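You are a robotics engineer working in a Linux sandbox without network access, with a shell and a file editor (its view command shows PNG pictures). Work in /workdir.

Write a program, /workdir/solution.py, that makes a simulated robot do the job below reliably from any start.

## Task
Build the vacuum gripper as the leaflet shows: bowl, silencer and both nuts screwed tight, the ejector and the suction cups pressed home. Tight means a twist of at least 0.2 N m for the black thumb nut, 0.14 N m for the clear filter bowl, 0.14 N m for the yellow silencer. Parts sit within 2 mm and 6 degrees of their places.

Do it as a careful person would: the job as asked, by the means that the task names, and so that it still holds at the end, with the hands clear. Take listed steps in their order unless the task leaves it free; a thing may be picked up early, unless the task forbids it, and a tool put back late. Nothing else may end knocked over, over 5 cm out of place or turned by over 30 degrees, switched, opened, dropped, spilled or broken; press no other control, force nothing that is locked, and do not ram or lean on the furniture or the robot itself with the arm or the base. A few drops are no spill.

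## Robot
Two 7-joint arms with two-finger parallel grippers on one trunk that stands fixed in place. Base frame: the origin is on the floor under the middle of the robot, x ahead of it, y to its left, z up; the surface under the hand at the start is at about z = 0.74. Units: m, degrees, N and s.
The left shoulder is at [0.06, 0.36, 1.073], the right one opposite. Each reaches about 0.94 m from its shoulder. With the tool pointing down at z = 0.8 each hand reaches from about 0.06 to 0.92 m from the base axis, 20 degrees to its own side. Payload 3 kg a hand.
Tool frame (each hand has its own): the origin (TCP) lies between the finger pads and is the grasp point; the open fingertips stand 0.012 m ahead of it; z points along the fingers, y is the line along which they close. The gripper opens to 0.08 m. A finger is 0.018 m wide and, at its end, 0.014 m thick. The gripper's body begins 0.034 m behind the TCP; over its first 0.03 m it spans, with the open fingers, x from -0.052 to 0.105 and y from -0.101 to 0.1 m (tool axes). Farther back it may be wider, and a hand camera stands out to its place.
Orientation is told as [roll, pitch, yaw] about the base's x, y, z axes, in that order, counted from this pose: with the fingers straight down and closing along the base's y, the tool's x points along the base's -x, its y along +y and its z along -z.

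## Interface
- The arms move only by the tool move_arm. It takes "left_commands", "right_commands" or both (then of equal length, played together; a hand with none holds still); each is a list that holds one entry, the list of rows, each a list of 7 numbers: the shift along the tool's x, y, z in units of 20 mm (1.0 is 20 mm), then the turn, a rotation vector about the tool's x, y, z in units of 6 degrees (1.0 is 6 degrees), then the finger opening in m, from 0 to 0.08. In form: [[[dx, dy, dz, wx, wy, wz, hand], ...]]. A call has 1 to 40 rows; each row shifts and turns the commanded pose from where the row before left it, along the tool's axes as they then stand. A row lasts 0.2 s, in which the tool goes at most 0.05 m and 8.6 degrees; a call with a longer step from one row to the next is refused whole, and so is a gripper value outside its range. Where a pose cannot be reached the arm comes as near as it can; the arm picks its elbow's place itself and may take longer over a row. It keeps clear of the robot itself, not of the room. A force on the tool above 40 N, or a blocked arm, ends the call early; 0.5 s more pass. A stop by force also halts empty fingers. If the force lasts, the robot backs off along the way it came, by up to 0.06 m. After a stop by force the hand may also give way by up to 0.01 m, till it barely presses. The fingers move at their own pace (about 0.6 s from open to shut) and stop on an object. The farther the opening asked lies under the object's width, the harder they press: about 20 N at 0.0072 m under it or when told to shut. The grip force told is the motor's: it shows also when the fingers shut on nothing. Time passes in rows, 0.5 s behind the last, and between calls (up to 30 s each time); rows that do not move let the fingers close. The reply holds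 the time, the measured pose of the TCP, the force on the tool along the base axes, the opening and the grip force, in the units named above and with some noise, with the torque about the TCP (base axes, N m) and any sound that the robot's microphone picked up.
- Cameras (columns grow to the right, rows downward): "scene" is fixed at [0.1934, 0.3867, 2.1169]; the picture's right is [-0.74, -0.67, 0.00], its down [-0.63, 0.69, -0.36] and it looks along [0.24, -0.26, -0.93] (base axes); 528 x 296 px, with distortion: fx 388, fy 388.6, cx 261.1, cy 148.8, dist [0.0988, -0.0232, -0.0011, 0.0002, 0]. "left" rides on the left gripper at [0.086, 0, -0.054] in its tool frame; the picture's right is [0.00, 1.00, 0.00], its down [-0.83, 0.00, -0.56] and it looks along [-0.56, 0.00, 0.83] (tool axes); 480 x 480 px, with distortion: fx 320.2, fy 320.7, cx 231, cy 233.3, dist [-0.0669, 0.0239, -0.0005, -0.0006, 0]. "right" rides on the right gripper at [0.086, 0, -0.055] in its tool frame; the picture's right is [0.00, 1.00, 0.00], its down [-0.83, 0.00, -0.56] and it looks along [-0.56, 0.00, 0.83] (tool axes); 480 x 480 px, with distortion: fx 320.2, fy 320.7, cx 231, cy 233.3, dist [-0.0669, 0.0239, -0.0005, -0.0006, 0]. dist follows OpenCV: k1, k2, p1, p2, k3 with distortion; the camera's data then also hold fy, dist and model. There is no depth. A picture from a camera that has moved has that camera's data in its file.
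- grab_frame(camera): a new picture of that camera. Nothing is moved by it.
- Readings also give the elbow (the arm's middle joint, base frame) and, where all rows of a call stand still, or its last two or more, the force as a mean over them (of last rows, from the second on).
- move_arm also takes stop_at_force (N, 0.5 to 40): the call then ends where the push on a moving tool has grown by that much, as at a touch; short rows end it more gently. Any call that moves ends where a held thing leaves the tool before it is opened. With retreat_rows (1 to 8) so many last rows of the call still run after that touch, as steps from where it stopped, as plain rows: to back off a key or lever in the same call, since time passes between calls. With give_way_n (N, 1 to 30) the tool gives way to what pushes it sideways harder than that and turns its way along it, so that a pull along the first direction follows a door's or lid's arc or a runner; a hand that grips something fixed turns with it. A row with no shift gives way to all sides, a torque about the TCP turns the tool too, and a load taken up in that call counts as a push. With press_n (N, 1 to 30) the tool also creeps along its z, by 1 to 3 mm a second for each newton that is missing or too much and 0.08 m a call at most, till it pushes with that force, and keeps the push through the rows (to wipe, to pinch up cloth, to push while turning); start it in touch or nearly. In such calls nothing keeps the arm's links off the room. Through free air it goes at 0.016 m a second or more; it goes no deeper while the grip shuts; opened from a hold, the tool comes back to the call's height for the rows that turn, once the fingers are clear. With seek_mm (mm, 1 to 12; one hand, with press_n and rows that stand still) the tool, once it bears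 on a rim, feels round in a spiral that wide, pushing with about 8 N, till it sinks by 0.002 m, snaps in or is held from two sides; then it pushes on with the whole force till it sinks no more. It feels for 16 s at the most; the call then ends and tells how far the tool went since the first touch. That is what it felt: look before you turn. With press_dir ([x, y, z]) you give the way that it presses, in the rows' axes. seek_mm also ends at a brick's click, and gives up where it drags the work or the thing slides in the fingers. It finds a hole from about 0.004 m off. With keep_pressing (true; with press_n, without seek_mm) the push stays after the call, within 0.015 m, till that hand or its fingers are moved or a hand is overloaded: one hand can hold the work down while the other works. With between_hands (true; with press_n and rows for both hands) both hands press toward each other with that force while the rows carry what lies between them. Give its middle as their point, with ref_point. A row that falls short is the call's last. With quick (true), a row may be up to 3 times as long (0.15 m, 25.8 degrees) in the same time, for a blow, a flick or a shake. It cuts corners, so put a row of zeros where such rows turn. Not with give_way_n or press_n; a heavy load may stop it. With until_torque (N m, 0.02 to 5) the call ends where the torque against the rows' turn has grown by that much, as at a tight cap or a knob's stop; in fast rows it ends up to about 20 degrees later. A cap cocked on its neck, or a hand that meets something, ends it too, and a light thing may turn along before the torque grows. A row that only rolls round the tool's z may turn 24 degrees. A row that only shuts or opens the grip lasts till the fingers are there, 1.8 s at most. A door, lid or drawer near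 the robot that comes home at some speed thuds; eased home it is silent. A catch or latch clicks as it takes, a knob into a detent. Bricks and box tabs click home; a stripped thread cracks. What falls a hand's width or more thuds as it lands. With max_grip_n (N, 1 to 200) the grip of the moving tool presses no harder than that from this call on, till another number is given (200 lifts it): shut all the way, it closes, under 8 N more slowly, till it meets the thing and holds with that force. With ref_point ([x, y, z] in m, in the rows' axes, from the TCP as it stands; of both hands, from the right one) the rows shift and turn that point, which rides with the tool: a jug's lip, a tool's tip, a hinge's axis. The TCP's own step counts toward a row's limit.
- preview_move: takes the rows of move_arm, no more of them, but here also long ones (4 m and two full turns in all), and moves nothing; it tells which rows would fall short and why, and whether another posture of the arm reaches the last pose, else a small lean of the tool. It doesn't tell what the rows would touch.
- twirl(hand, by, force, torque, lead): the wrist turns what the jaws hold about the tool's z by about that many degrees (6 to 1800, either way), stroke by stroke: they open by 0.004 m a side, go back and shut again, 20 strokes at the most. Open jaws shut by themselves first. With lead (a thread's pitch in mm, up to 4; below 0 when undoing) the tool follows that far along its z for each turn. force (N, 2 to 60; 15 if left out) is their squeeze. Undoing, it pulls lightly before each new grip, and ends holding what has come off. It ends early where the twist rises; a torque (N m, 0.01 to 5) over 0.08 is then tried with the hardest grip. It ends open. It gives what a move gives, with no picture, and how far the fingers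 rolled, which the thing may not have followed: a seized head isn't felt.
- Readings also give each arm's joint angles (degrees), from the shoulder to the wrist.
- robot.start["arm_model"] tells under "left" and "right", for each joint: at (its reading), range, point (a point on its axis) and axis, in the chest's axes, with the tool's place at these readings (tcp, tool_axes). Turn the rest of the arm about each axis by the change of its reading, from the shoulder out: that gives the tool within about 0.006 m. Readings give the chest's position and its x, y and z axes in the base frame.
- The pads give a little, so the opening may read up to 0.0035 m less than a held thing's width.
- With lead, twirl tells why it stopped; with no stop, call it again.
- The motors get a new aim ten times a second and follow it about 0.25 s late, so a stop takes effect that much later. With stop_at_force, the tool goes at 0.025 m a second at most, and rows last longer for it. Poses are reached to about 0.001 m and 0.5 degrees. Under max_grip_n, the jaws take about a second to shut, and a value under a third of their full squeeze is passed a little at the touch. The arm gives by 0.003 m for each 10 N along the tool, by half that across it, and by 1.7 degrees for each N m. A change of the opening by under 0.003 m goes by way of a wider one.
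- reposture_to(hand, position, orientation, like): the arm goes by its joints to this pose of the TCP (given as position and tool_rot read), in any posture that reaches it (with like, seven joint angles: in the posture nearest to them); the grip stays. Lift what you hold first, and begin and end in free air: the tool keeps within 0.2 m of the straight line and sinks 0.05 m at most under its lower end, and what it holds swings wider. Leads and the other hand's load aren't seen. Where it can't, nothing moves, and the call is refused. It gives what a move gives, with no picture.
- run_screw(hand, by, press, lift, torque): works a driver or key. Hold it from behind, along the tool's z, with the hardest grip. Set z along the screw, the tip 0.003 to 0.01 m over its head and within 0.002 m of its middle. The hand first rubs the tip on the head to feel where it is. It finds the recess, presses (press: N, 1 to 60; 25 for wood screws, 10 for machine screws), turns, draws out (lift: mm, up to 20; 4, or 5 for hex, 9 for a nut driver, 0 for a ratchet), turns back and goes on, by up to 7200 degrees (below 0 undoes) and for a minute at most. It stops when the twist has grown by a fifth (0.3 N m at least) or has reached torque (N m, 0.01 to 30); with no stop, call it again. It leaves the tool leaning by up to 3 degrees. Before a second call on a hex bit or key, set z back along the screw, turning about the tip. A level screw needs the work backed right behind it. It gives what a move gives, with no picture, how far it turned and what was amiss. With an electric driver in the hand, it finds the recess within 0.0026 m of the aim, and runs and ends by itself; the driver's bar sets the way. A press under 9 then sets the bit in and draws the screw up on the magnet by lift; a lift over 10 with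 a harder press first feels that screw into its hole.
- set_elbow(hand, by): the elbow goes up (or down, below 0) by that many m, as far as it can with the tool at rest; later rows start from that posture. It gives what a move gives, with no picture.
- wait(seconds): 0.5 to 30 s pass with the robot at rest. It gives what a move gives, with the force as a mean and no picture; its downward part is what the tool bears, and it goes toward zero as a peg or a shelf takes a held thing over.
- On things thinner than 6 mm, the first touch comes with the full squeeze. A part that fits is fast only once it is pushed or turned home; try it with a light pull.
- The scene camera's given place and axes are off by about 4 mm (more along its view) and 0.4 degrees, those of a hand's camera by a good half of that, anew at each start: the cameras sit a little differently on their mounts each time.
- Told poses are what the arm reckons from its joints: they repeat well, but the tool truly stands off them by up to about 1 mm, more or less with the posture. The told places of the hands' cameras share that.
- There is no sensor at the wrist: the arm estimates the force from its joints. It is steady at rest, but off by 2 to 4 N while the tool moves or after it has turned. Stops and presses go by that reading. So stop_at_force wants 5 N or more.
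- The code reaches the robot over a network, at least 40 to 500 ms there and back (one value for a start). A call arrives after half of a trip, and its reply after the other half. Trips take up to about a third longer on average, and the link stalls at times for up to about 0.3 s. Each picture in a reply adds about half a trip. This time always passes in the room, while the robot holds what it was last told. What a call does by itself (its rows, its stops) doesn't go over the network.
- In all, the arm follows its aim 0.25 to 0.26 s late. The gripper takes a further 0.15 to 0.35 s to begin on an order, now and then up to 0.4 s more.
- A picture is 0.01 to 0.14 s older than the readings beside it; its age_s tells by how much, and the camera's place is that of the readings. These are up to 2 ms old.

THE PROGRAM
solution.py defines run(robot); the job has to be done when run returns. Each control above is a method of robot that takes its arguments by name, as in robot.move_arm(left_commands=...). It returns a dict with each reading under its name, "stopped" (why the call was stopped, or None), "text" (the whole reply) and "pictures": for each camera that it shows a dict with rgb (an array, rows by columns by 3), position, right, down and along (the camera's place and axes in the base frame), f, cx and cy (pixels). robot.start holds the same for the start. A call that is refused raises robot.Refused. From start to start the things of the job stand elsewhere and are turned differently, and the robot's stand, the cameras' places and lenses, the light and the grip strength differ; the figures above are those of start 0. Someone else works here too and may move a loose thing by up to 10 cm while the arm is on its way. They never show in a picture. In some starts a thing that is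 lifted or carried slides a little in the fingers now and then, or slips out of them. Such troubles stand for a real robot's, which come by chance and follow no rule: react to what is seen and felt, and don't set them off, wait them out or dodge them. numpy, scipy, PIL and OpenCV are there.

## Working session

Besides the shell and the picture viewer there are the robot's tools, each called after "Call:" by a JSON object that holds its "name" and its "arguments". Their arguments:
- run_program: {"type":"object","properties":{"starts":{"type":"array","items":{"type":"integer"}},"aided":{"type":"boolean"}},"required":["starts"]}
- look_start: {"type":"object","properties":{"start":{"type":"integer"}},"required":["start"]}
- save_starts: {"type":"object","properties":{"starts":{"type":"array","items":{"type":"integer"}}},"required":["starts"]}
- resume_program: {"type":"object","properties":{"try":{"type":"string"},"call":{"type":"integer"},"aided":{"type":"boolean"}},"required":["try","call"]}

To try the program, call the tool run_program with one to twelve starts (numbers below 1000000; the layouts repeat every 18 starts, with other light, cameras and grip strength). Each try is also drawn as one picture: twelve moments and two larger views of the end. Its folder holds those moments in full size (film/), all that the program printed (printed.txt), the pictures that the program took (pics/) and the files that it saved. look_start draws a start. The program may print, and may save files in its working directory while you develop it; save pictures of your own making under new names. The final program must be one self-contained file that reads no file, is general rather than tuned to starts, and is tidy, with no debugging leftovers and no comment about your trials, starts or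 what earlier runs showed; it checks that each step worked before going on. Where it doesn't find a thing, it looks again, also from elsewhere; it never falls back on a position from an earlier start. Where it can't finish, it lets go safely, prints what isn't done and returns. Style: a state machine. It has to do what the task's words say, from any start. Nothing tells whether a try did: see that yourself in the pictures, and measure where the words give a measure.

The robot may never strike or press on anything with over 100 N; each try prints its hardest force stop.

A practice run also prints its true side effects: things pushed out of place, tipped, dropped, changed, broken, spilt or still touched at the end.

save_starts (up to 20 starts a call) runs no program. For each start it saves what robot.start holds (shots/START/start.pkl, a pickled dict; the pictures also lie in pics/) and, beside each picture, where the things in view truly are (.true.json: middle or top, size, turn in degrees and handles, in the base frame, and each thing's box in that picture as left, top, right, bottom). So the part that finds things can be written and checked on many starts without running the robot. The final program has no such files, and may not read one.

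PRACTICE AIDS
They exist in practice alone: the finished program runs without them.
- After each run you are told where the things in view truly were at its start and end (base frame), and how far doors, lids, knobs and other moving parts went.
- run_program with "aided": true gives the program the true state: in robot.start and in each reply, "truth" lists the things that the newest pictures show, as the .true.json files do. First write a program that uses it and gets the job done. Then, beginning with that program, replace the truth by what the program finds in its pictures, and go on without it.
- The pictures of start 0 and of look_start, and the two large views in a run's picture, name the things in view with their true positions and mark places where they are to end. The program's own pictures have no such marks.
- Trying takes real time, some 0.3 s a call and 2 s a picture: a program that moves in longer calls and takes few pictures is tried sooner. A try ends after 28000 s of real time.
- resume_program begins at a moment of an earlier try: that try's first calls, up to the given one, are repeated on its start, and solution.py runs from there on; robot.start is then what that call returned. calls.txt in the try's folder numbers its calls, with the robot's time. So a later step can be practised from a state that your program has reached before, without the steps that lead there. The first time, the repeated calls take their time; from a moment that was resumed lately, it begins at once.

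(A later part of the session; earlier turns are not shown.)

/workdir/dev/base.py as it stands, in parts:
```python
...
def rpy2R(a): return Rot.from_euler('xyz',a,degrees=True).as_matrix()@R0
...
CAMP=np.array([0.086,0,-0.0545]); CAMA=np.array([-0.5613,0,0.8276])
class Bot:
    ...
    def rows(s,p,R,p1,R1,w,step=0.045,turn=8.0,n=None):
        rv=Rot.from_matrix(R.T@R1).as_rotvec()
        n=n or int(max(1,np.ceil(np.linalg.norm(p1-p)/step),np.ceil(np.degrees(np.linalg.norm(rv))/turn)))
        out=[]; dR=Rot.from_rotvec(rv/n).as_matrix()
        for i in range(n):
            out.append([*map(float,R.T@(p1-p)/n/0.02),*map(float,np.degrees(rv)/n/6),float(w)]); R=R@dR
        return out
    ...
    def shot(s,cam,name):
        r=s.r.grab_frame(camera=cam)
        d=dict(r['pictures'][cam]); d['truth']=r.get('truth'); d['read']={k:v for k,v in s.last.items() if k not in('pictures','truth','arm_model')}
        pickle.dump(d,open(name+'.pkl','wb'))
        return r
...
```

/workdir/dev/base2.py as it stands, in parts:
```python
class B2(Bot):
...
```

Call:
{"name": "resume_program", "arguments": {"try": "009_start0", "call": 82, "aided": true}}

```text
start 0: the program ran to its end; ended at 222 s after 55 calls; force stops 0; side effects: none; picture: runs/012_start0/film.png
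truly, at the start (base frame, m): silver gripper body middle [0.589, 0.185, 0.766], turned -89.0 degrees; red cross bar middle [0.542, 0.331, 0.753], turned 78.0 degrees; red cross bar middle [0.679, 0.443, 0.753], turned -176.0 degrees; white filter element middle [0.485, 0.147, 0.764], turned 67.0 degrees; black thumb nut middle [0.606, 0.461, 0.748], turned 112.0 degrees; blue suction cup middle [0.508, -0.289, 0.752], turned 179.0 degrees; blue suction cup middle [0.696, 0.26, 0.752], turned -85.0 degrees; blue suction cup middle [0.747, -0.082, 0.752], turned 41.0 degrees; blue suction cup middle [0.557, -0.127, 0.752], turned -106.0 degrees; red ejector cartridge middle [0.463, -0.108, 0.764], turned 88.0 degrees; clear filter bowl middle [0.503, -0.104, 0.758], turned -110.0 degrees; yellow silencer middle [0.69, -0.124, 0.763], turned -147.0 degrees; black cartridge stand middle [0.555, -0.01, 0.749], turned -90.0 degrees; leaflet middle [0.881, 0.168, 0.873], turned -92.0 degrees
truly, at the end (base frame, m): silver gripper body middle [0.588, 0.183, 0.766], turned -91.0 degrees; red cross bar middle [0.591, 0.259, 0.783], turned 89.0 degrees; red cross bar middle [0.587, 0.107, 0.783], turned -91.0 degrees; white filter element middle [0.485, 0.147, 0.764], turned 67.0 degrees; black thumb nut middle [0.59, 0.259, 0.788], turned -45.0 degrees; blue suction cup middle [0.508, -0.289, 0.752], turned 179.0 degrees; blue suction cup middle [0.649, 0.257, 0.799], turned -86.0 degrees; blue suction cup middle [0.747, -0.082, 0.752], turned 41.0 degrees; blue suction cup middle [0.557, -0.127, 0.752], turned -106.0 degrees; red ejector cartridge middle [0.463, -0.108, 0.764], turned 88.0 degrees; clear filter bowl middle [0.503, -0.104, 0.758], turned -110.0 degrees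; yellow silencer middle [0.69, -0.124, 0.763], turned -147.0 degrees; leaflet middle [0.881, 0.168, 0.873], turned -92.0 degrees; black cartridge stand middle [0.555, -0.01, 0.749], turned -90.0 degrees
 0.183, 0.766] y-91 t0 cup [0.649, 0.257, 0.811] y-86 t1  
dn 208.3 [648.  257.1 813.4] [0.3, -0.2, -1.1] F [-0.1, -0.7, 3.7] T [0.22, -0.2, 0.15] 0.0259 19.6 | body [0.587, 0.183, 0.766] y-91 t0 cup [0.649, 0.257, 0.809] y-86 t1  
dn 209.2 [648.  257.2 812.2] [0.3, -0.2, -1.1] F [-0.5, -1.3, 5.6] T [0.17, -0.1, 0.17] 0.0259 19.6 | body [0.587, 0.183, 0.766] y-91 t0 cup [0.648, 0.257, 0.808] y-86 t1  
dn 210.0 [647.9 257.3 811.7] [0.3, -0.1, -1.1] F [-1.8, -0.2, 8.8] T [0.1, 0.03, 0.15] 0.0259 19.6 | body [0.587, 0.183, 0.766] y-91 t0 cup [0.648, 0.257, 0.807] y-86 t1  
dn 210.8 [648.4 257.4 810.5] [0.4, -0.2, -1.0] F [-3.7, 0.4, 10.8] T [0.21, -0.17, 0.2] 0.0257 19.3 | body [0.587, 0.183, 0.766] y-91 t0 cup [0.649, 0.257, 0.807] y-86 t4  
dn 211.7 [648.1 257.8 805.1] [0.3, -0.1, -1.1] F [-0.4, -1.6, 2.7] T [0.23, -0.11, 0.27] 0.0257 19.5 | body [0.587, 0.183, 0.766] y-91 t0 cup [0.648, 0.258, 0.801] y-86 t6  
dn 212.5 [648.3 257.8 804.5] [0.3, -0.2, -1.1] F [-1.0, -0.5, 5.1] T [0.1, -0.08, 0.2] 0.0257 19.2 | body [0.588, 0.183, 0.766] y-91 t0 cup [0.648, 0.257, 0.801] y-86 t6  
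dn 213.3 [648.2 257.6 803.8] [0.3, -0.2, -1.1] F [-3.3, -0.8, 7.5] T [0.25, -0.16, 0.13] 0.0257 19.5 | body [0.588, 0.183, 0.766] y-91 t0 cup [0.648, 0.257, 0.8] y-86 t6  
dn 214.2 [648.2 257.6 803.5] [0.3, -0.4, -1.1] F [-4.8, -0.7, 10.2] T [0.3, -0.2, 0.12] 0.0257 19.4 | body [0.588, 0.183, 0.767] y-91 t0 cup [0.648, 0.257, 0.8] y-86 t6  
dn 215.0 [649.1 257.7 802.8] [0.2, -0.6, -1.1] F [-3.9, 1.3, 13.9] T [0.15, -0.24, 0.05] 0.0257 19.4 | body [0.588, 0.183, 0.767] y-91 t1 cup [0.649, 0.257, 0.799] y-86 t2  {'heard': 'snap'}
dn 215.9 [649.6 257.7 802.6] [0.2, -0.5, -1.1] F [-4.6, 1.4, 16.4] T [0.26, -0.31, -0.04] 0.0257 19.3 | body [0.589, 0.183, 0.768] y-91 t2 cup [0.65, 0.257, 0.799] y-86 t2  
dn 216.7 [649.9 257.5 802.3] [0.3, -0.6, -1.1] F [-3.6, 1.5, 20.4] T [0.23, -0.29, -0.02] 0.0257 19.1 | body [0.589, 0.183, 0.768] y-91 t2 cup [0.65, 0.257, 0.799] y-86 t2  
dn 217.5 [650.8 257.6 802.1] [0.3, -0.8, -1.1] F [-3.3, 1.2, 22.9] T [0.29, -0.36, -0.02] 0.0257 20.1 | body [0.589, 0.183, 0.769] y-91 t3 cup [0.651, 0.257, 0.798] y-86 t3  
up 218.4 [648.3 257.5 802.6] [0.2, -0.4, -1.2] F [-5.2, 0.0, 12.8] T [0.33, -0.2, 0.07] 0.0257 19.7 | body [0.588, 0.183, 0.767] y-91 t0 cup [0.649, 0.257, 0.799] y-86 t0  
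out 221.5 [648.  256.5 869.7] [0.2, -0.4, -0.8] F [-0.8, -1.0, 3.7] T [0.11, -0.21, 0.16] 0.0448 0.0 | body [0.588, 0.183, 0.766] y-91 t0 cup [0.649, 0.257, 0.799] y-86 t0
```

```bash
cd /workdir && head -36 runs/012_start0/printed.txt | cut -c1-230
```

```text
70 [586.7 261.  797. ] -39.9 rel -4.0 body [0.587, 0.185, 0.767] -89.0 0 Tz 0.06 F [-1.8, -2.1, 7.8] 0.0243
free [586.7 261.  797. ] -47.6 rel -12.0 body [0.587, 0.186, 0.766] -89.0 0 Tz 0.23 F [-0.4, -1.0, 7.3] 0.0243
free [586.5 260.9 797. ] -55.7 rel -20.0 body [0.587, 0.186, 0.766] -89.0 0 Tz 0.59 F [-0.2, -0.7, 4.8] 0.0243
free [586.5 260.8 797. ] -63.6 rel -25.0 body [0.587, 0.186, 0.766] -89.0 0 Tz 0.29 F [1.0, -0.9, 6.1] 0.024
free [586.7 261.3 797.1] -71.6 rel -27.0 body [0.587, 0.186, 0.766] -89.0 0 Tz 0.38 F [-3.4, 0.4, 6.4] 0.0238
free [587.  261.3 797.1] -79.4 rel -33.0 body [0.587, 0.186, 0.766] -90.0 0 Tz 0.41 F [-0.2, -1.2, 6.6] 0.0238
grip [586.7 261.9 798.5] 0.0 rel -34.0 body [0.587, 0.186, 0.766] -90.0 0 Tz 0.12 F [1.0, 0.5, 3.7] 0.0243
press 0.004 [586.7 261.9 798.5] 0.0 rel -34.0 body [0.587, 0.186, 0.766] -90.0 0 Tz 0.05 F [1.5, 0.9, 9.9] 0.0243
  turn [586.2 262.  798. ] -7.6 rel -34.0 body [0.587, 0.186, 0.766] -90.0 0 Tz 0.38 F [1.4, -1.4, 8.3] 0.0243
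  turn [585.9 262.2 797.4] -15.6 rel -34.0 body [0.587, 0.186, 0.766] -90.0 0 Tz 0.17 F [-1.0, -1.1, 10.3] 0.024
  turn [586.1 262.  797.2] -23.4 rel -37.0 body [0.587, 0.185, 0.766] -90.0 0 Tz 0.44 F [2.4, 1.6, 9.3] 0.0238
grip [588.  260.6 798.5] 0.0 rel -36.0 body [0.587, 0.184, 0.766] -91.0 0 Tz 0.15 F [-1.6, 0.5, 4.7] 0.024
press 0.008 [587.7 260.6 798.4] 0.1 rel -36.0 body [0.587, 0.184, 0.766] -91.0 0 Tz 0.28 F [-0.8, 0.8, 20.0] 0.024
  turn [587.2 260.5 796.4] -7.8 rel -36.0 body [0.587, 0.184, 0.766] -91.0 0 Tz 0.25 F [2.9, -1.0, 16.6] 0.0243
  turn [587.2 260.6 796. ] -15.4 rel -36.0 body [0.587, 0.184, 0.766] -91.0 0 Tz 0.1 F [3.4, -0.9, 12.6] 0.0243
  turn [586.8 260.8 795.9] -23.7 rel -37.0 body [0.587, 0.184, 0.766] -91.0 0 Tz 0.57 F [0.8, 1.5, 14.0] 0.024
grip [588.1 259.6 798.7] 0.0 rel -37.0 body [0.587, 0.183, 0.766] -91.0 0 Tz 0.13 F [-0.8, -2.2, 1.9] 0.024
press 0.011 [587.5 259.5 796.3] 0.2 rel -37.0 body [0.587, 0.183, 0.766] -91.0 0 Tz 0.17 F [1.9, -2.3, 19.4] 0.0243
  turn [587.  259.6 796.1] -7.2 rel -42.0 body [0.587, 0.183, 0.766] -91.0 0 Tz 0.09 F [4.4, 0.2, 18.2] 0.0243
  turn [587.  259.7 796.1] -15.4 rel -42.0 body [0.587, 0.183, 0.766] -91.0 0 Tz 0.33 F [5.2, 0.2, 18.1] 0.0243
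  turn [587.  259.9 796.1] -23.8 rel -42.0 body [0.587, 0.183, 0.766] -91.0 0 Tz 0.24 F [2.1, -0.9, 19.8] 0.024
grip t 200.5 p [0.6959, 0.2596, 0.7565] r [0.3, -0.2, -0.1] F [-1.1, -0.6, 2.5] T [0.08, -0.45, 0.19] w 0.0259 g 19.5 stop None
   extra {"left joints allow a turn about the tool's z of": [250.0, -140.0]}
lift t 202.5 p [0.6952, 0.2586, 0.87] r [0.3, -0.2, -0.1] F [0.0, -1.3, 4.4] T [0.11, -0.41, 0.06] w 0.0259 g 19.8 stop None
   extra {"left joints allow a turn about the tool's z of": [250.0, -140.0]}
lift 202.5 [695.2 258.6 870. ] [0.3, -0.2, -0.1] F [0.0, -1.3, 4.4] T [0.11, -0.41, 0.06] 0.0259 19.8 | body [0.587, 0.183, 0.766] y-91 t0 cup [0.696, 0.258, 0.866] y-85 t1  
hover 205.8 [648.  257.2 818.9] [0.3, -0.2, -1.1] F [1.1, -2.3, 3.4] T [0.19, -0.06, 0.26] 0.0259 19.5 | body [0.587, 0.183, 0.766] y-91 t0 cup [0.649, 0.257, 0.815] y-86 t1  
dn 206.6 [648.  257.3 817. ] [0.3, -0.2, -1.1] F [1.9, -1.2, 4.7] T [0.18, 0.02, 0.3] 0.0259 19.4 | body [0.587, 0.183, 0.766] y-91 t0 cup [0.649, 0.257, 0.813] y-86 t1  
dn 207.5 [648.  257.3 815.5] [0.3, -0.2, -1.1] F [0.8, -0.7, 4.2] T [0.2, -0.08, 0.27] 0.0259 19.6 | body [0.587, 0.183, 0.766] y-91 t0 cup [0.649, 0.257, 0.811] y-86 t1  
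dn 208.3 [648.  257.1 813.4] [0.3, -0.2, -1.1] F [-0.1, -0.7, 3.7] T [0.22, -0.2, 0.15] 0.0259 19.6 | body [0.587, 0.183, 0.766] y-91 t0 cup [0.649, 0.257, 0.809] y-86 t1  
dn 209.2 [648.  257.2 812.2] [0.3, -0.2, -1.1] F [-0.5, -1.3, 5.6] T [0.17, -0.1, 0.17] 0.0259 19.6 | body [0.587, 0.183, 0.766] y-91 t0 cup [0.648, 0.257, 0.808] y-86 t1  
dn 210.0 [647.9 257.3 811.7] [0.3, -0.1, -1.1] F [-1.8, -0.2, 8.8] T [0.1, 0.03, 0.15] 0.0259 19.6 | body [0.587, 0.183, 0.766] y-91 t0 cup [0.648, 0.257, 0.807] y-86 t1  
dn 210.8 [648.4 257.4 810.5] [0.4, -0.2, -1.0] F [-3.7, 0.4, 10.8] T [0.21, -0.17, 0.2] 0.0257 19.3 | body [0.587, 0.183, 0.766] y-91 t0 cup [0.649, 0.257, 0.807] y-86 t4  
dn 211.7 [648.1 257.8 805.1] [0.3, -0.1, -1.1] F [-0.4, -1.6, 2.7] T [0.23, -0.11, 0.27] 0.0257 19.5 | body [0.587, 0.183, 0.766] y-91 t0 cup [0.648, 0.258, 0.801] y-86 t6  
dn 212.5 [648.3 257.8 804.5] [0.3, -0.2, -1.1] F [-1.0, -0.5, 5.1] T [0.1, -0.08, 0.2] 0.0257 19.2 | body [0.588, 0.183, 0.766] y-91 t0 cup [0.648, 0.257, 0.801] y-86 t6  
dn 213.3 [648.2 257.6 803.8] [0.3, -0.2, -1.1] F [-3.3, -0.8, 7.5] T [0.25, -0.16, 0.13] 0.0257 19.5 | body [0.588, 0.183, 0.766] y-91 t0 cup [0.648, 0.257, 0.8] y-86 t6  
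```

```bash
cd /workdir && cat dev/base.py dev/base2.py > solution.py && cat >> solution.py <<'E'
def run(robot):
    b=B2(robot)
    for i,(x,pitch,yl,yr) in enumerate([(0.62,5,0.2,-0.3),(0.62,5,0.48,-0.05),(0.5,10,0.32,-0.15),(0.5,10,0.08,-0.38),(0.36,12,0.17,-0.3),(0.36,12,0.42,-0.05)]):
        R=rpy2R([0,pitch,0]); rows={}
        for h,y in(('left',yl),('right',yr)):
            p=np.array([x,y,1.09])-R@CAMP
            rows[h+'_commands']=[b.rows(*b.cmd[h],p,R,0.08,n=8)+[[0]*6+[0.08]]*2]; b.cmd[h]=(p,R)
        b.last=robot.move_arm(**rows)
        if b.last['stopped']: print(b.last['stopped'])
        for h in('left','right'): b.shot(h,'s%d%s'%(i,h[0]))
E
```

```text
(no output)
```

Call:
{"name": "run_program", "arguments": {"starts": [18,19,20,21,22,23,24,25,26], "aided": true}}

```text
start 18: the program ran to its end; ended at 19 s after 18 calls; force stops 0; side effects: none; picture: runs/013_start18/film.png
truly, at the start (base frame, m): silver gripper body middle [0.589, 0.185, 0.766], turned -89.0 degrees; red cross bar middle [0.542, 0.331, 0.753], turned 78.0 degrees; red cross bar middle [0.679, 0.443, 0.753], turned -176.0 degrees; white filter element middle [0.485, 0.147, 0.764], turned 67.0 degrees; black thumb nut middle [0.606, 0.461, 0.748], turned 112.0 degrees; black thumb nut middle [0.354, 0.236, 0.748], turned -39.0 degrees; blue suction cup middle [0.508, -0.289, 0.752], turned 179.0 degrees; blue suction cup middle [0.696, 0.26, 0.752], turned -85.0 degrees; blue suction cup middle [0.747, -0.082, 0.752], turned 41.0 degrees; blue suction cup middle [0.557, -0.127, 0.752], turned -106.0 degrees; red ejector cartridge middle [0.463, -0.108, 0.764], turned 88.0 degrees; clear filter bowl middle [0.503, -0.104, 0.758], turned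 -110.0 degrees; yellow silencer middle [0.69, -0.124, 0.763], turned -147.0 degrees; black cartridge stand middle [0.555, -0.01, 0.749], turned -90.0 degrees; leaflet middle [0.881, 0.168, 0.873], turned -92.0 degrees
truly, at the end (base frame, m): silver gripper body middle [0.589, 0.185, 0.766], turned -89.0 degrees; red cross bar middle [0.542, 0.331, 0.753], turned 78.0 degrees; red cross bar middle [0.679, 0.443, 0.753], turned -176.0 degrees; white filter element middle [0.485, 0.147, 0.764], turned 67.0 degrees; black thumb nut middle [0.606, 0.461, 0.748], turned 112.0 degrees; black thumb nut middle [0.354, 0.236, 0.748], turned -39.0 degrees; blue suction cup middle [0.508, -0.289, 0.752], turned 179.0 degrees; blue suction cup middle [0.696, 0.26, 0.752], turned -85.0 degrees; blue suction cup middle [0.747, -0.082, 0.752], turned 41.0 degrees; blue suction cup middle [0.557, -0.127, 0.752], turned -106.0 degrees; red ejector cartridge middle [0.463, -0.108, 0.764], turned 88.0 degrees; clear filter bowl middle [0.503, -0.104, 0.758], turned -110.0 degrees; yellow silencer middle [0.69, -0.124, 0.763], turned -147.0 degrees; black cartridge stand middle [0.555, -0.01, 0.749], turned -90.0 degrees

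start 19: the program ran to its end; ended at 24 s after 18 calls; force stops 0; side effects: none; picture: runs/013_start19/film.png
truly, at the start (base frame, m): silver gripper body middle [0.635, 0.129, 0.766], turned 3.0 degrees; red cross bar middle [0.756, 0.227, 0.753], turned -93.0 degrees; red cross bar middle [0.513, 0.394, 0.753], turned 74.0 degrees; white filter element middle [0.786, 0.084, 0.764], turned 85.0 degrees; black thumb nut middle [0.775, 0.286, 0.748], turned 32.0 degrees; black thumb nut middle [0.733, 0.4, 0.748], turned -91.0 degrees; blue suction cup middle [0.489, 0.114, 0.752], turned 147.0 degrees; blue suction cup middle [0.784, 0.013, 0.752], turned 123.0 degrees; blue suction cup middle [0.494, 0.018, 0.752], turned 107.0 degrees; blue suction cup middle [0.581, -0.164, 0.752], turned -161.0 degrees; red ejector cartridge middle [0.648, 0.011, 0.764], turned 79.0 degrees; clear filter bowl middle [0.411, -0.013, 0.758], turned 45.0 degrees; yellow silencer middle [0.496, -0.178, 0.763], turned -173.0 degrees; black cartridge stand middle [0.605, -0.06, 0.749], turned -90.0 degrees
truly, at the end (base frame, m): silver gripper body middle [0.635, 0.129, 0.766], turned 3.0 degrees; red cross bar middle [0.756, 0.227, 0.753], turned -93.0 degrees; red cross bar middle [0.513, 0.394, 0.753], turned 74.0 degrees; white filter element middle [0.786, 0.084, 0.764], turned 85.0 degrees; black thumb nut middle [0.775, 0.286, 0.748], turned 32.0 degrees; black thumb nut middle [0.733, 0.4, 0.748], turned -91.0 degrees; blue suction cup middle [0.489, 0.114, 0.752], turned 147.0 degrees; blue suction cup middle [0.784, 0.013, 0.752], turned 123.0 degrees; blue suction cup middle [0.494, 0.018, 0.752], turned 107.0 degrees; blue suction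 cup middle [0.581, -0.164, 0.752], turned -161.0 degrees; red ejector cartridge middle [0.648, 0.011, 0.764], turned 79.0 degrees; clear filter bowl middle [0.411, -0.013, 0.758], turned 45.0 degrees; yellow silencer middle [0.496, -0.178, 0.763], turned -173.0 degrees; black cartridge stand middle [0.605, -0.06, 0.749], turned -90.0 degrees

start 20: the program ran to its end; ended at 17 s after 18 calls; force stops 0; side effects: none; picture: runs/013_start20/film.png
truly, at the start (base frame, m): silver gripper body middle [0.619, 0.185, 0.766], turned 105.0 degrees; red cross bar middle [0.677, 0.388, 0.753], turned -82.0 degrees; red cross bar middle [0.506, 0.446, 0.753], turned 122.0 degrees; white filter element middle [0.505, 0.139, 0.764], turned -74.0 degrees; black thumb nut middle [0.727, 0.19, 0.748], turned -55.0 degrees; black thumb nut middle [0.615, 0.511, 0.748], turned -97.0 degrees; blue suction cup middle [0.72, -0.208, 0.752], turned -73.0 degrees; blue suction cup middle [0.622, -0.19, 0.752], turned -36.0 degrees; blue suction cup middle [0.798, -0.163, 0.752], turned 96.0 degrees; blue suction cup middle [0.427, -0.032, 0.752], turned -62.0 degrees; red ejector cartridge middle [0.574, 0.018, 0.764], turned -170.0 degrees; clear filter bowl middle [0.425, -0.154, 0.758], turned 134.0 degrees; yellow silencer middle [0.692, -0.015, 0.763], turned -98.0 degrees; black cartridge stand middle [0.555, -0.06, 0.749], turned -90.0 degrees; leaflet middle [0.884, 0.109, 0.873], turned -83.0 degrees
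truly, at the end (base frame, m): silver gripper body middle [0.619, 0.185, 0.766], turned 105.0 degrees; red cross bar middle [0.677, 0.388, 0.753], turned -82.0 degrees; red cross bar middle [0.506, 0.446, 0.753], turned 122.0 degrees; white filter element middle [0.505, 0.139, 0.764], turned -74.0 degrees; black thumb nut middle [0.727, 0.19, 0.748], turned -55.0 degrees; black thumb nut middle [0.615, 0.511, 0.748], turned -97.0 degrees; blue suction cup middle [0.72, -0.208, 0.752], turned -73.0 degrees; blue suction cup middle [0.622, -0.19, 0.752], turned -36.0 degrees; blue suction cup middle [0.798, -0.163, 0.752], turned 96.0 degrees; blue suction cup middle [0.427, -0.032, 0.752], turned -62.0 degrees; red ejector cartridge middle [0.574, 0.018, 0.764], turned -170.0 degrees; clear filter bowl middle [0.425, -0.154, 0.758], turned 134.0 degrees; yellow silencer middle [0.692, -0.015, 0.763], turned -98.0 degrees; black cartridge stand middle [0.555, -0.06, 0.749], turned -90.0 degrees

start 21: the program ran to its end; ended at 18 s after 18 calls; force stops 0; side effects: none; picture: runs/013_start21/film.png
truly, at the start (base frame, m): silver gripper body middle [0.573, 0.159, 0.766], turned -97.0 degrees; red cross bar middle [0.706, 0.228, 0.753], turned -146.0 degrees; red cross bar middle [0.591, 0.394, 0.753], turned -142.0 degrees; white filter element middle [0.476, -0.023, 0.764], turned -41.0 degrees; black thumb nut middle [0.349, 0.302, 0.748], turned 142.0 degrees; black thumb nut middle [0.608, 0.034, 0.748], turned -89.0 degrees; blue suction cup middle [0.433, 0.239, 0.752], turned 12.0 degrees; blue suction cup middle [0.648, -0.053, 0.752], turned 82.0 degrees; blue suction cup middle [0.49, 0.027, 0.752], turned 99.0 degrees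; blue suction cup middle [0.514, -0.195, 0.752], turned 47.0 degrees; red ejector cartridge middle [0.579, -0.307, 0.764], turned -128.0 degrees; clear filter bowl middle [0.357, -0.116, 0.758], turned -19.0 degrees; yellow silencer middle [0.721, 0.113, 0.763], turned 172.0 degrees; black cartridge stand middle [0.555, -0.06, 0.749], turned -90.0 degrees
truly, at the end (base frame, m): silver gripper body middle [0.573, 0.159, 0.766], turned -97.0 degrees; red cross bar middle [0.706, 0.228, 0.753], turned -146.0 degrees; red cross bar middle [0.591, 0.394, 0.753], turned -142.0 degrees; white filter element middle [0.476, -0.023, 0.764], turned -41.0 degrees; black thumb nut middle [0.349, 0.302, 0.748], turned 142.0 degrees; black thumb nut middle [0.608, 0.034, 0.748], turned -89.0 degrees; blue suction cup middle [0.433, 0.239, 0.752], turned 12.0 degrees; blue suction cup middle [0.648, -0.053, 0.752], turned 82.0 degrees; blue suction cup middle [0.49, 0.027, 0.752], turned 99.0 degrees; blue suction cup middle [0.514, -0.195, 0.752], turned 47.0 degrees; red ejector cartridge middle [0.579, -0.307, 0.764], turned -128.0 degrees; clear filter bowl middle [0.357, -0.116, 0.758], turned -19.0 degrees; yellow silencer middle [0.721, 0.113, 0.763], turned 172.0 degrees; black cartridge stand middle [0.555, -0.06, 0.749], turned -90.0 degrees

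start 22: the program ran to its end; ended at 18 s after 18 calls; force stops 0; side effects: none; picture: runs/013_start22/film.png
truly, at the start (base frame, m): silver gripper body middle [0.412, 0.127, 0.766], turned 117.0 degrees; red cross bar middle [0.589, 0.103, 0.753], turned -85.0 degrees; red cross bar middle [0.675, 0.46, 0.753], turned -114.0 degrees; white filter element middle [0.74, 0.007, 0.764], turned 48.0 degrees; black thumb nut middle [0.593, 0.215, 0.748], turned 107.0 degrees; black thumb nut middle [0.765, 0.153, 0.748], turned 15.0 degrees; blue suction cup middle [0.584, 0.037, 0.752], turned 138.0 degrees; blue suction cup middle [0.736, -0.154, 0.752], turned 1.0 degrees; blue suction cup middle [0.505, -0.278, 0.752], turned -53.0 degrees; blue suction cup middle [0.636, 0.031, 0.752], turned -94.0 degrees; red ejector cartridge middle [0.676, -0.016, 0.764], turned -138.0 degrees; clear filter bowl middle [0.633, 0.28, 0.758], turned -126.0 degrees; yellow silencer middle [0.595, -0.194, 0.763], turned -57.0 degrees; black cartridge stand middle [0.555, -0.06, 0.749], turned -90.0 degrees; leaflet middle [0.908, 0.146, 0.873], turned -92.0 degrees
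truly, at the end (base frame, m): silver gripper body middle [0.412, 0.127, 0.766], turned 117.0 degrees; red cross bar middle [0.589, 0.103, 0.753], turned -85.0 degrees; red cross bar middle [0.675, 0.46, 0.753], turned -114.0 degrees; white filter element middle [0.74, 0.007, 0.764], turned 48.0 degrees; black thumb nut middle [0.593, 0.215, 0.748], turned 107.0 degrees; black thumb nut middle [0.765, 0.153, 0.748], turned 15.0 degrees; blue suction cup middle [0.584, 0.037, 0.752], turned 138.0 degrees; blue suction cup middle [0.736, -0.154, 0.752], turned 1.0 degrees; blue suction cup middle [0.505, -0.278, 0.752], turned -53.0 degrees; blue suction cup middle [0.636, 0.031, 0.752], turned -94.0 degrees; red ejector cartridge middle [0.676, -0.016, 0.764], turned -138.0 degrees; clear filter bowl middle [0.633, 0.28, 0.758], turned -126.0 degrees; yellow silencer middle [0.595, -0.194, 0.763], turned -57.0 degrees; black cartridge stand middle [0.555, -0.06, 0.749], turned -90.0 degrees

start 23: the program ran to its end; ended at 23 s after 18 calls; force stops 0; side effects: none; picture: runs/013_start23/film.png
truly, at the start (base frame, m): silver gripper body middle [0.825, 0.224, 0.766], turned -136.0 degrees; red cross bar middle [0.613, 0.342, 0.753], turned -52.0 degrees; red cross bar middle [0.673, 0.162, 0.753], turned -9.0 degrees; white filter element middle [0.653, -0.169, 0.764], turned -18.0 degrees; black thumb nut middle [0.779, 0.455, 0.748], turned -117.0 degrees; black thumb nut middle [0.732, 0.406, 0.748], turned -99.0 degrees; blue suction cup middle [0.616, -0.053, 0.752], turned -147.0 degrees; blue suction cup middle [0.74, -0.185, 0.752], turned 107.0 degrees; blue suction cup middle [0.575, -0.133, 0.752], turned 11.0 degrees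; blue suction cup middle [0.783, -0.257, 0.752], turned -154.0 degrees; red ejector cartridge middle [0.894, -0.266, 0.764], turned -91.0 degrees; clear filter bowl middle [0.731, -0.026, 0.758], turned -92.0 degrees; yellow silencer middle [0.819, -0.004, 0.763], turned 27.0 degrees; black cartridge stand middle [0.705, -0.11, 0.749], turned -90.0 degrees
truly, at the end (base frame, m): silver gripper body middle [0.825, 0.224, 0.766], turned -136.0 degrees; red cross bar middle [0.613, 0.342, 0.753], turned -52.0 degrees; red cross bar middle [0.673, 0.162, 0.753], turned -9.0 degrees; white filter element middle [0.653, -0.169, 0.764], turned -18.0 degrees; black thumb nut middle [0.779, 0.455, 0.748], turned -117.0 degrees; black thumb nut middle [0.732, 0.406, 0.748], turned -99.0 degrees; blue suction cup middle [0.616, -0.053, 0.752], turned -147.0 degrees; blue suction cup middle [0.74, -0.185, 0.752], turned 107.0 degrees; blue suction cup middle [0.575, -0.133, 0.752], turned 11.0 degrees; blue suction cup middle [0.783, -0.257, 0.752], turned -154.0 degrees; red ejector cartridge middle [0.894, -0.266, 0.764], turned -91.0 degrees; clear filter bowl middle [0.731, -0.026, 0.758], turned -92.0 degrees; yellow silencer middle [0.819, -0.004, 0.763], turned 27.0 degrees; black cartridge stand middle [0.705, -0.11, 0.749], turned -90.0 degrees

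start 24: the program ran to its end; ended at 23 s after 18 calls; force stops 0; side effects: none; picture: runs/013_start24/film.png
truly, at the start (base frame, m): silver gripper body middle [0.608, 0.141, 0.766], turned 91.0 degrees; red cross bar middle [0.549, 0.342, 0.753], turned -74.0 degrees; red cross bar middle [0.697, 0.379, 0.753], turned 33.0 degrees; white filter element middle [0.514, -0.194, 0.764], turned -9.0 degrees; black thumb nut middle [0.48, 0.446, 0.748], turned 178.0 degrees; black thumb nut middle [0.69, 0.144, 0.748], turned -26.0 degrees; blue suction cup middle [0.61, -0.238, 0.752], turned -162.0 degrees; blue suction cup middle [0.699, -0.004, 0.752], turned -120.0 degrees; blue suction cup middle [0.466, 0.103, 0.752], turned 162.0 degrees; blue suction cup middle [0.437, -0.007, 0.752], turned -157.0 degrees; red ejector cartridge middle [0.734, 0.252, 0.764], turned 115.0 degrees; clear filter bowl middle [0.651, -0.138, 0.758], turned -150.0 degrees; yellow silencer middle [0.687, -0.268, 0.763], turned 119.0 degrees; leaflet middle [0.884, 0.033, 0.873], turned -85.0 degrees; black cartridge stand middle [0.555, -0.06, 0.749], turned -90.0 degrees
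truly, at the end (base frame, m): silver gripper body middle [0.608, 0.141, 0.766], turned 91.0 degrees; red cross bar middle [0.549, 0.342, 0.753], turned -74.0 degrees; red cross bar middle [0.697, 0.379, 0.753], turned 33.0 degrees; white filter element middle [0.514, -0.194, 0.764], turned -9.0 degrees; black thumb nut middle [0.48, 0.446, 0.748], turned 178.0 degrees; black thumb nut middle [0.69, 0.144, 0.748], turned -26.0 degrees; blue suction cup middle [0.61, -0.238, 0.752], turned -162.0 degrees; blue suction cup middle [0.699, -0.004, 0.752], turned -120.0 degrees; blue suction cup middle [0.466, 0.103, 0.752], turned 162.0 degrees; blue suction cup middle [0.437, -0.007, 0.752], turned -157.0 degrees; red ejector cartridge middle [0.734, 0.252, 0.764], turned 115.0 degrees; clear filter bowl middle [0.651, -0.138, 0.758], turned -150.0 degrees; yellow silencer middle [0.687, -0.268, 0.763], turned 119.0 degrees; black cartridge stand middle [0.555, -0.06, 0.749], turned -90.0 degrees

start 25: the program ran to its end; ended at 17 s after 18 calls; force stops 0; side effects: none; picture: runs/013_start25/film.png
truly, at the start (base frame, m): silver gripper body middle [0.635, 0.188, 0.766], turned -98.0 degrees; red cross bar middle [0.449, 0.382, 0.753], turned -101.0 degrees; red cross bar middle [0.745, 0.448, 0.753], turned 39.0 degrees; white filter element middle [0.535, 0.302, 0.764], turned 48.0 degrees; black thumb nut middle [0.618, 0.399, 0.748], turned 54.0 degrees; black thumb nut middle [0.552, 0.444, 0.748], turned -167.0 degrees; blue suction cup middle [0.525, 0.162, 0.752], turned -47.0 degrees; blue suction cup middle [0.813, 0.155, 0.752], turned -160.0 degrees; blue suction cup middle [0.799, -0.031, 0.752], turned 91.0 degrees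; blue suction cup middle [0.628, -0.069, 0.752], turned -92.0 degrees; red ejector cartridge middle [0.716, 0.323, 0.764], turned 28.0 degrees; clear filter bowl middle [0.502, 0.258, 0.758], turned -44.0 degrees; yellow silencer middle [0.789, 0.213, 0.763], turned 73.0 degrees; black cartridge stand middle [0.605, -0.01, 0.749], turned -90.0 degrees
truly, at the end (base frame, m): silver gripper body middle [0.635, 0.188, 0.766], turned -98.0 degrees; red cross bar middle [0.449, 0.382, 0.753], turned -101.0 degrees; red cross bar middle [0.745, 0.448, 0.753], turned 39.0 degrees; white filter element middle [0.535, 0.302, 0.764], turned 48.0 degrees; black thumb nut middle [0.618, 0.399, 0.748], turned 54.0 degrees; black thumb nut middle [0.552, 0.444, 0.748], turned -167.0 degrees; blue suction cup middle [0.525, 0.162, 0.752], turned -47.0 degrees; blue suction cup middle [0.813, 0.155, 0.752], turned -160.0 degrees; blue suction cup middle [0.799, -0.031, 0.752], turned 91.0 degrees; blue suction cup middle [0.628, -0.069, 0.752], turned -92.0 degrees; red ejector cartridge middle [0.716, 0.323, 0.764], turned 28.0 degrees; clear filter bowl middle [0.502, 0.258, 0.758], turned -44.0 degrees; yellow silencer middle [0.789, 0.213, 0.763], turned 73.0 degrees; black cartridge stand middle [0.605, -0.01, 0.749], turned -90.0 degrees

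start 26: the program ran to its end; ended at 16 s after 18 calls; force stops 0; side effects: none; picture: runs/013_start26/film.png
truly, at the start (base frame, m): silver gripper body middle [0.735, 0.154, 0.766], turned 78.0 degrees; red cross bar middle [0.661, 0.354, 0.753], turned -176.0 degrees; red cross bar middle [0.472, 0.341, 0.753], turned 177.0 degrees; white filter element middle [0.797, -0.074, 0.764], turned -170.0 degrees; black thumb nut middle [0.777, 0.492, 0.748], turned -29.0 degrees; black thumb nut middle [0.527, 0.445, 0.748], turned -28.0 degrees; blue suction cup middle [0.454, -0.259, 0.752], turned 99.0 degrees; blue suction cup middle [0.404, 0.016, 0.752], turned 67.0 degrees; blue suction cup middle [0.851, -0.058, 0.752], turned 49.0 degrees; blue suction cup middle [0.658, -0.095, 0.752], turned 20.0 degrees; red ejector cartridge middle [0.622, 0.124, 0.764], turned 28.0 degrees; clear filter bowl middle [0.57, 0.182, 0.758], turned -149.0 degrees; yellow silencer middle [0.619, 0.068, 0.763], turned 110.0 degrees; black cartridge stand middle [0.605, -0.01, 0.749], turned -90.0 degrees
truly, at the end (base frame, m): silver gripper body middle [0.735, 0.154, 0.766], turned 78.0 degrees; red cross bar middle [0.661, 0.354, 0.753], turned -176.0 degrees; red cross bar middle [0.472, 0.341, 0.753], turned 177.0 degrees; white filter element middle [0.797, -0.074, 0.764], turned -170.0 degrees; black thumb nut middle [0.777, 0.492, 0.748], turned -29.0 degrees; black thumb nut middle [0.527, 0.445, 0.748], turned -28.0 degrees; blue suction cup middle [0.454, -0.259, 0.752], turned 99.0 degrees; blue suction cup middle [0.404, 0.016, 0.752], turned 67.0 degrees; blue suction cup middle [0.851, -0.058, 0.752], turned 49.0 degrees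; blue suction cup middle [0.658, -0.095, 0.752], turned 20.0 degrees; red ejector cartridge middle [0.622, 0.124, 0.764], turned 28.0 degrees; clear filter bowl middle [0.57, 0.182, 0.758], turned -149.0 degrees; yellow silencer middle [0.619, 0.068, 0.763], turned 110.0 degrees; black cartridge stand middle [0.605, -0.01, 0.749], turned -90.0 degrees
```

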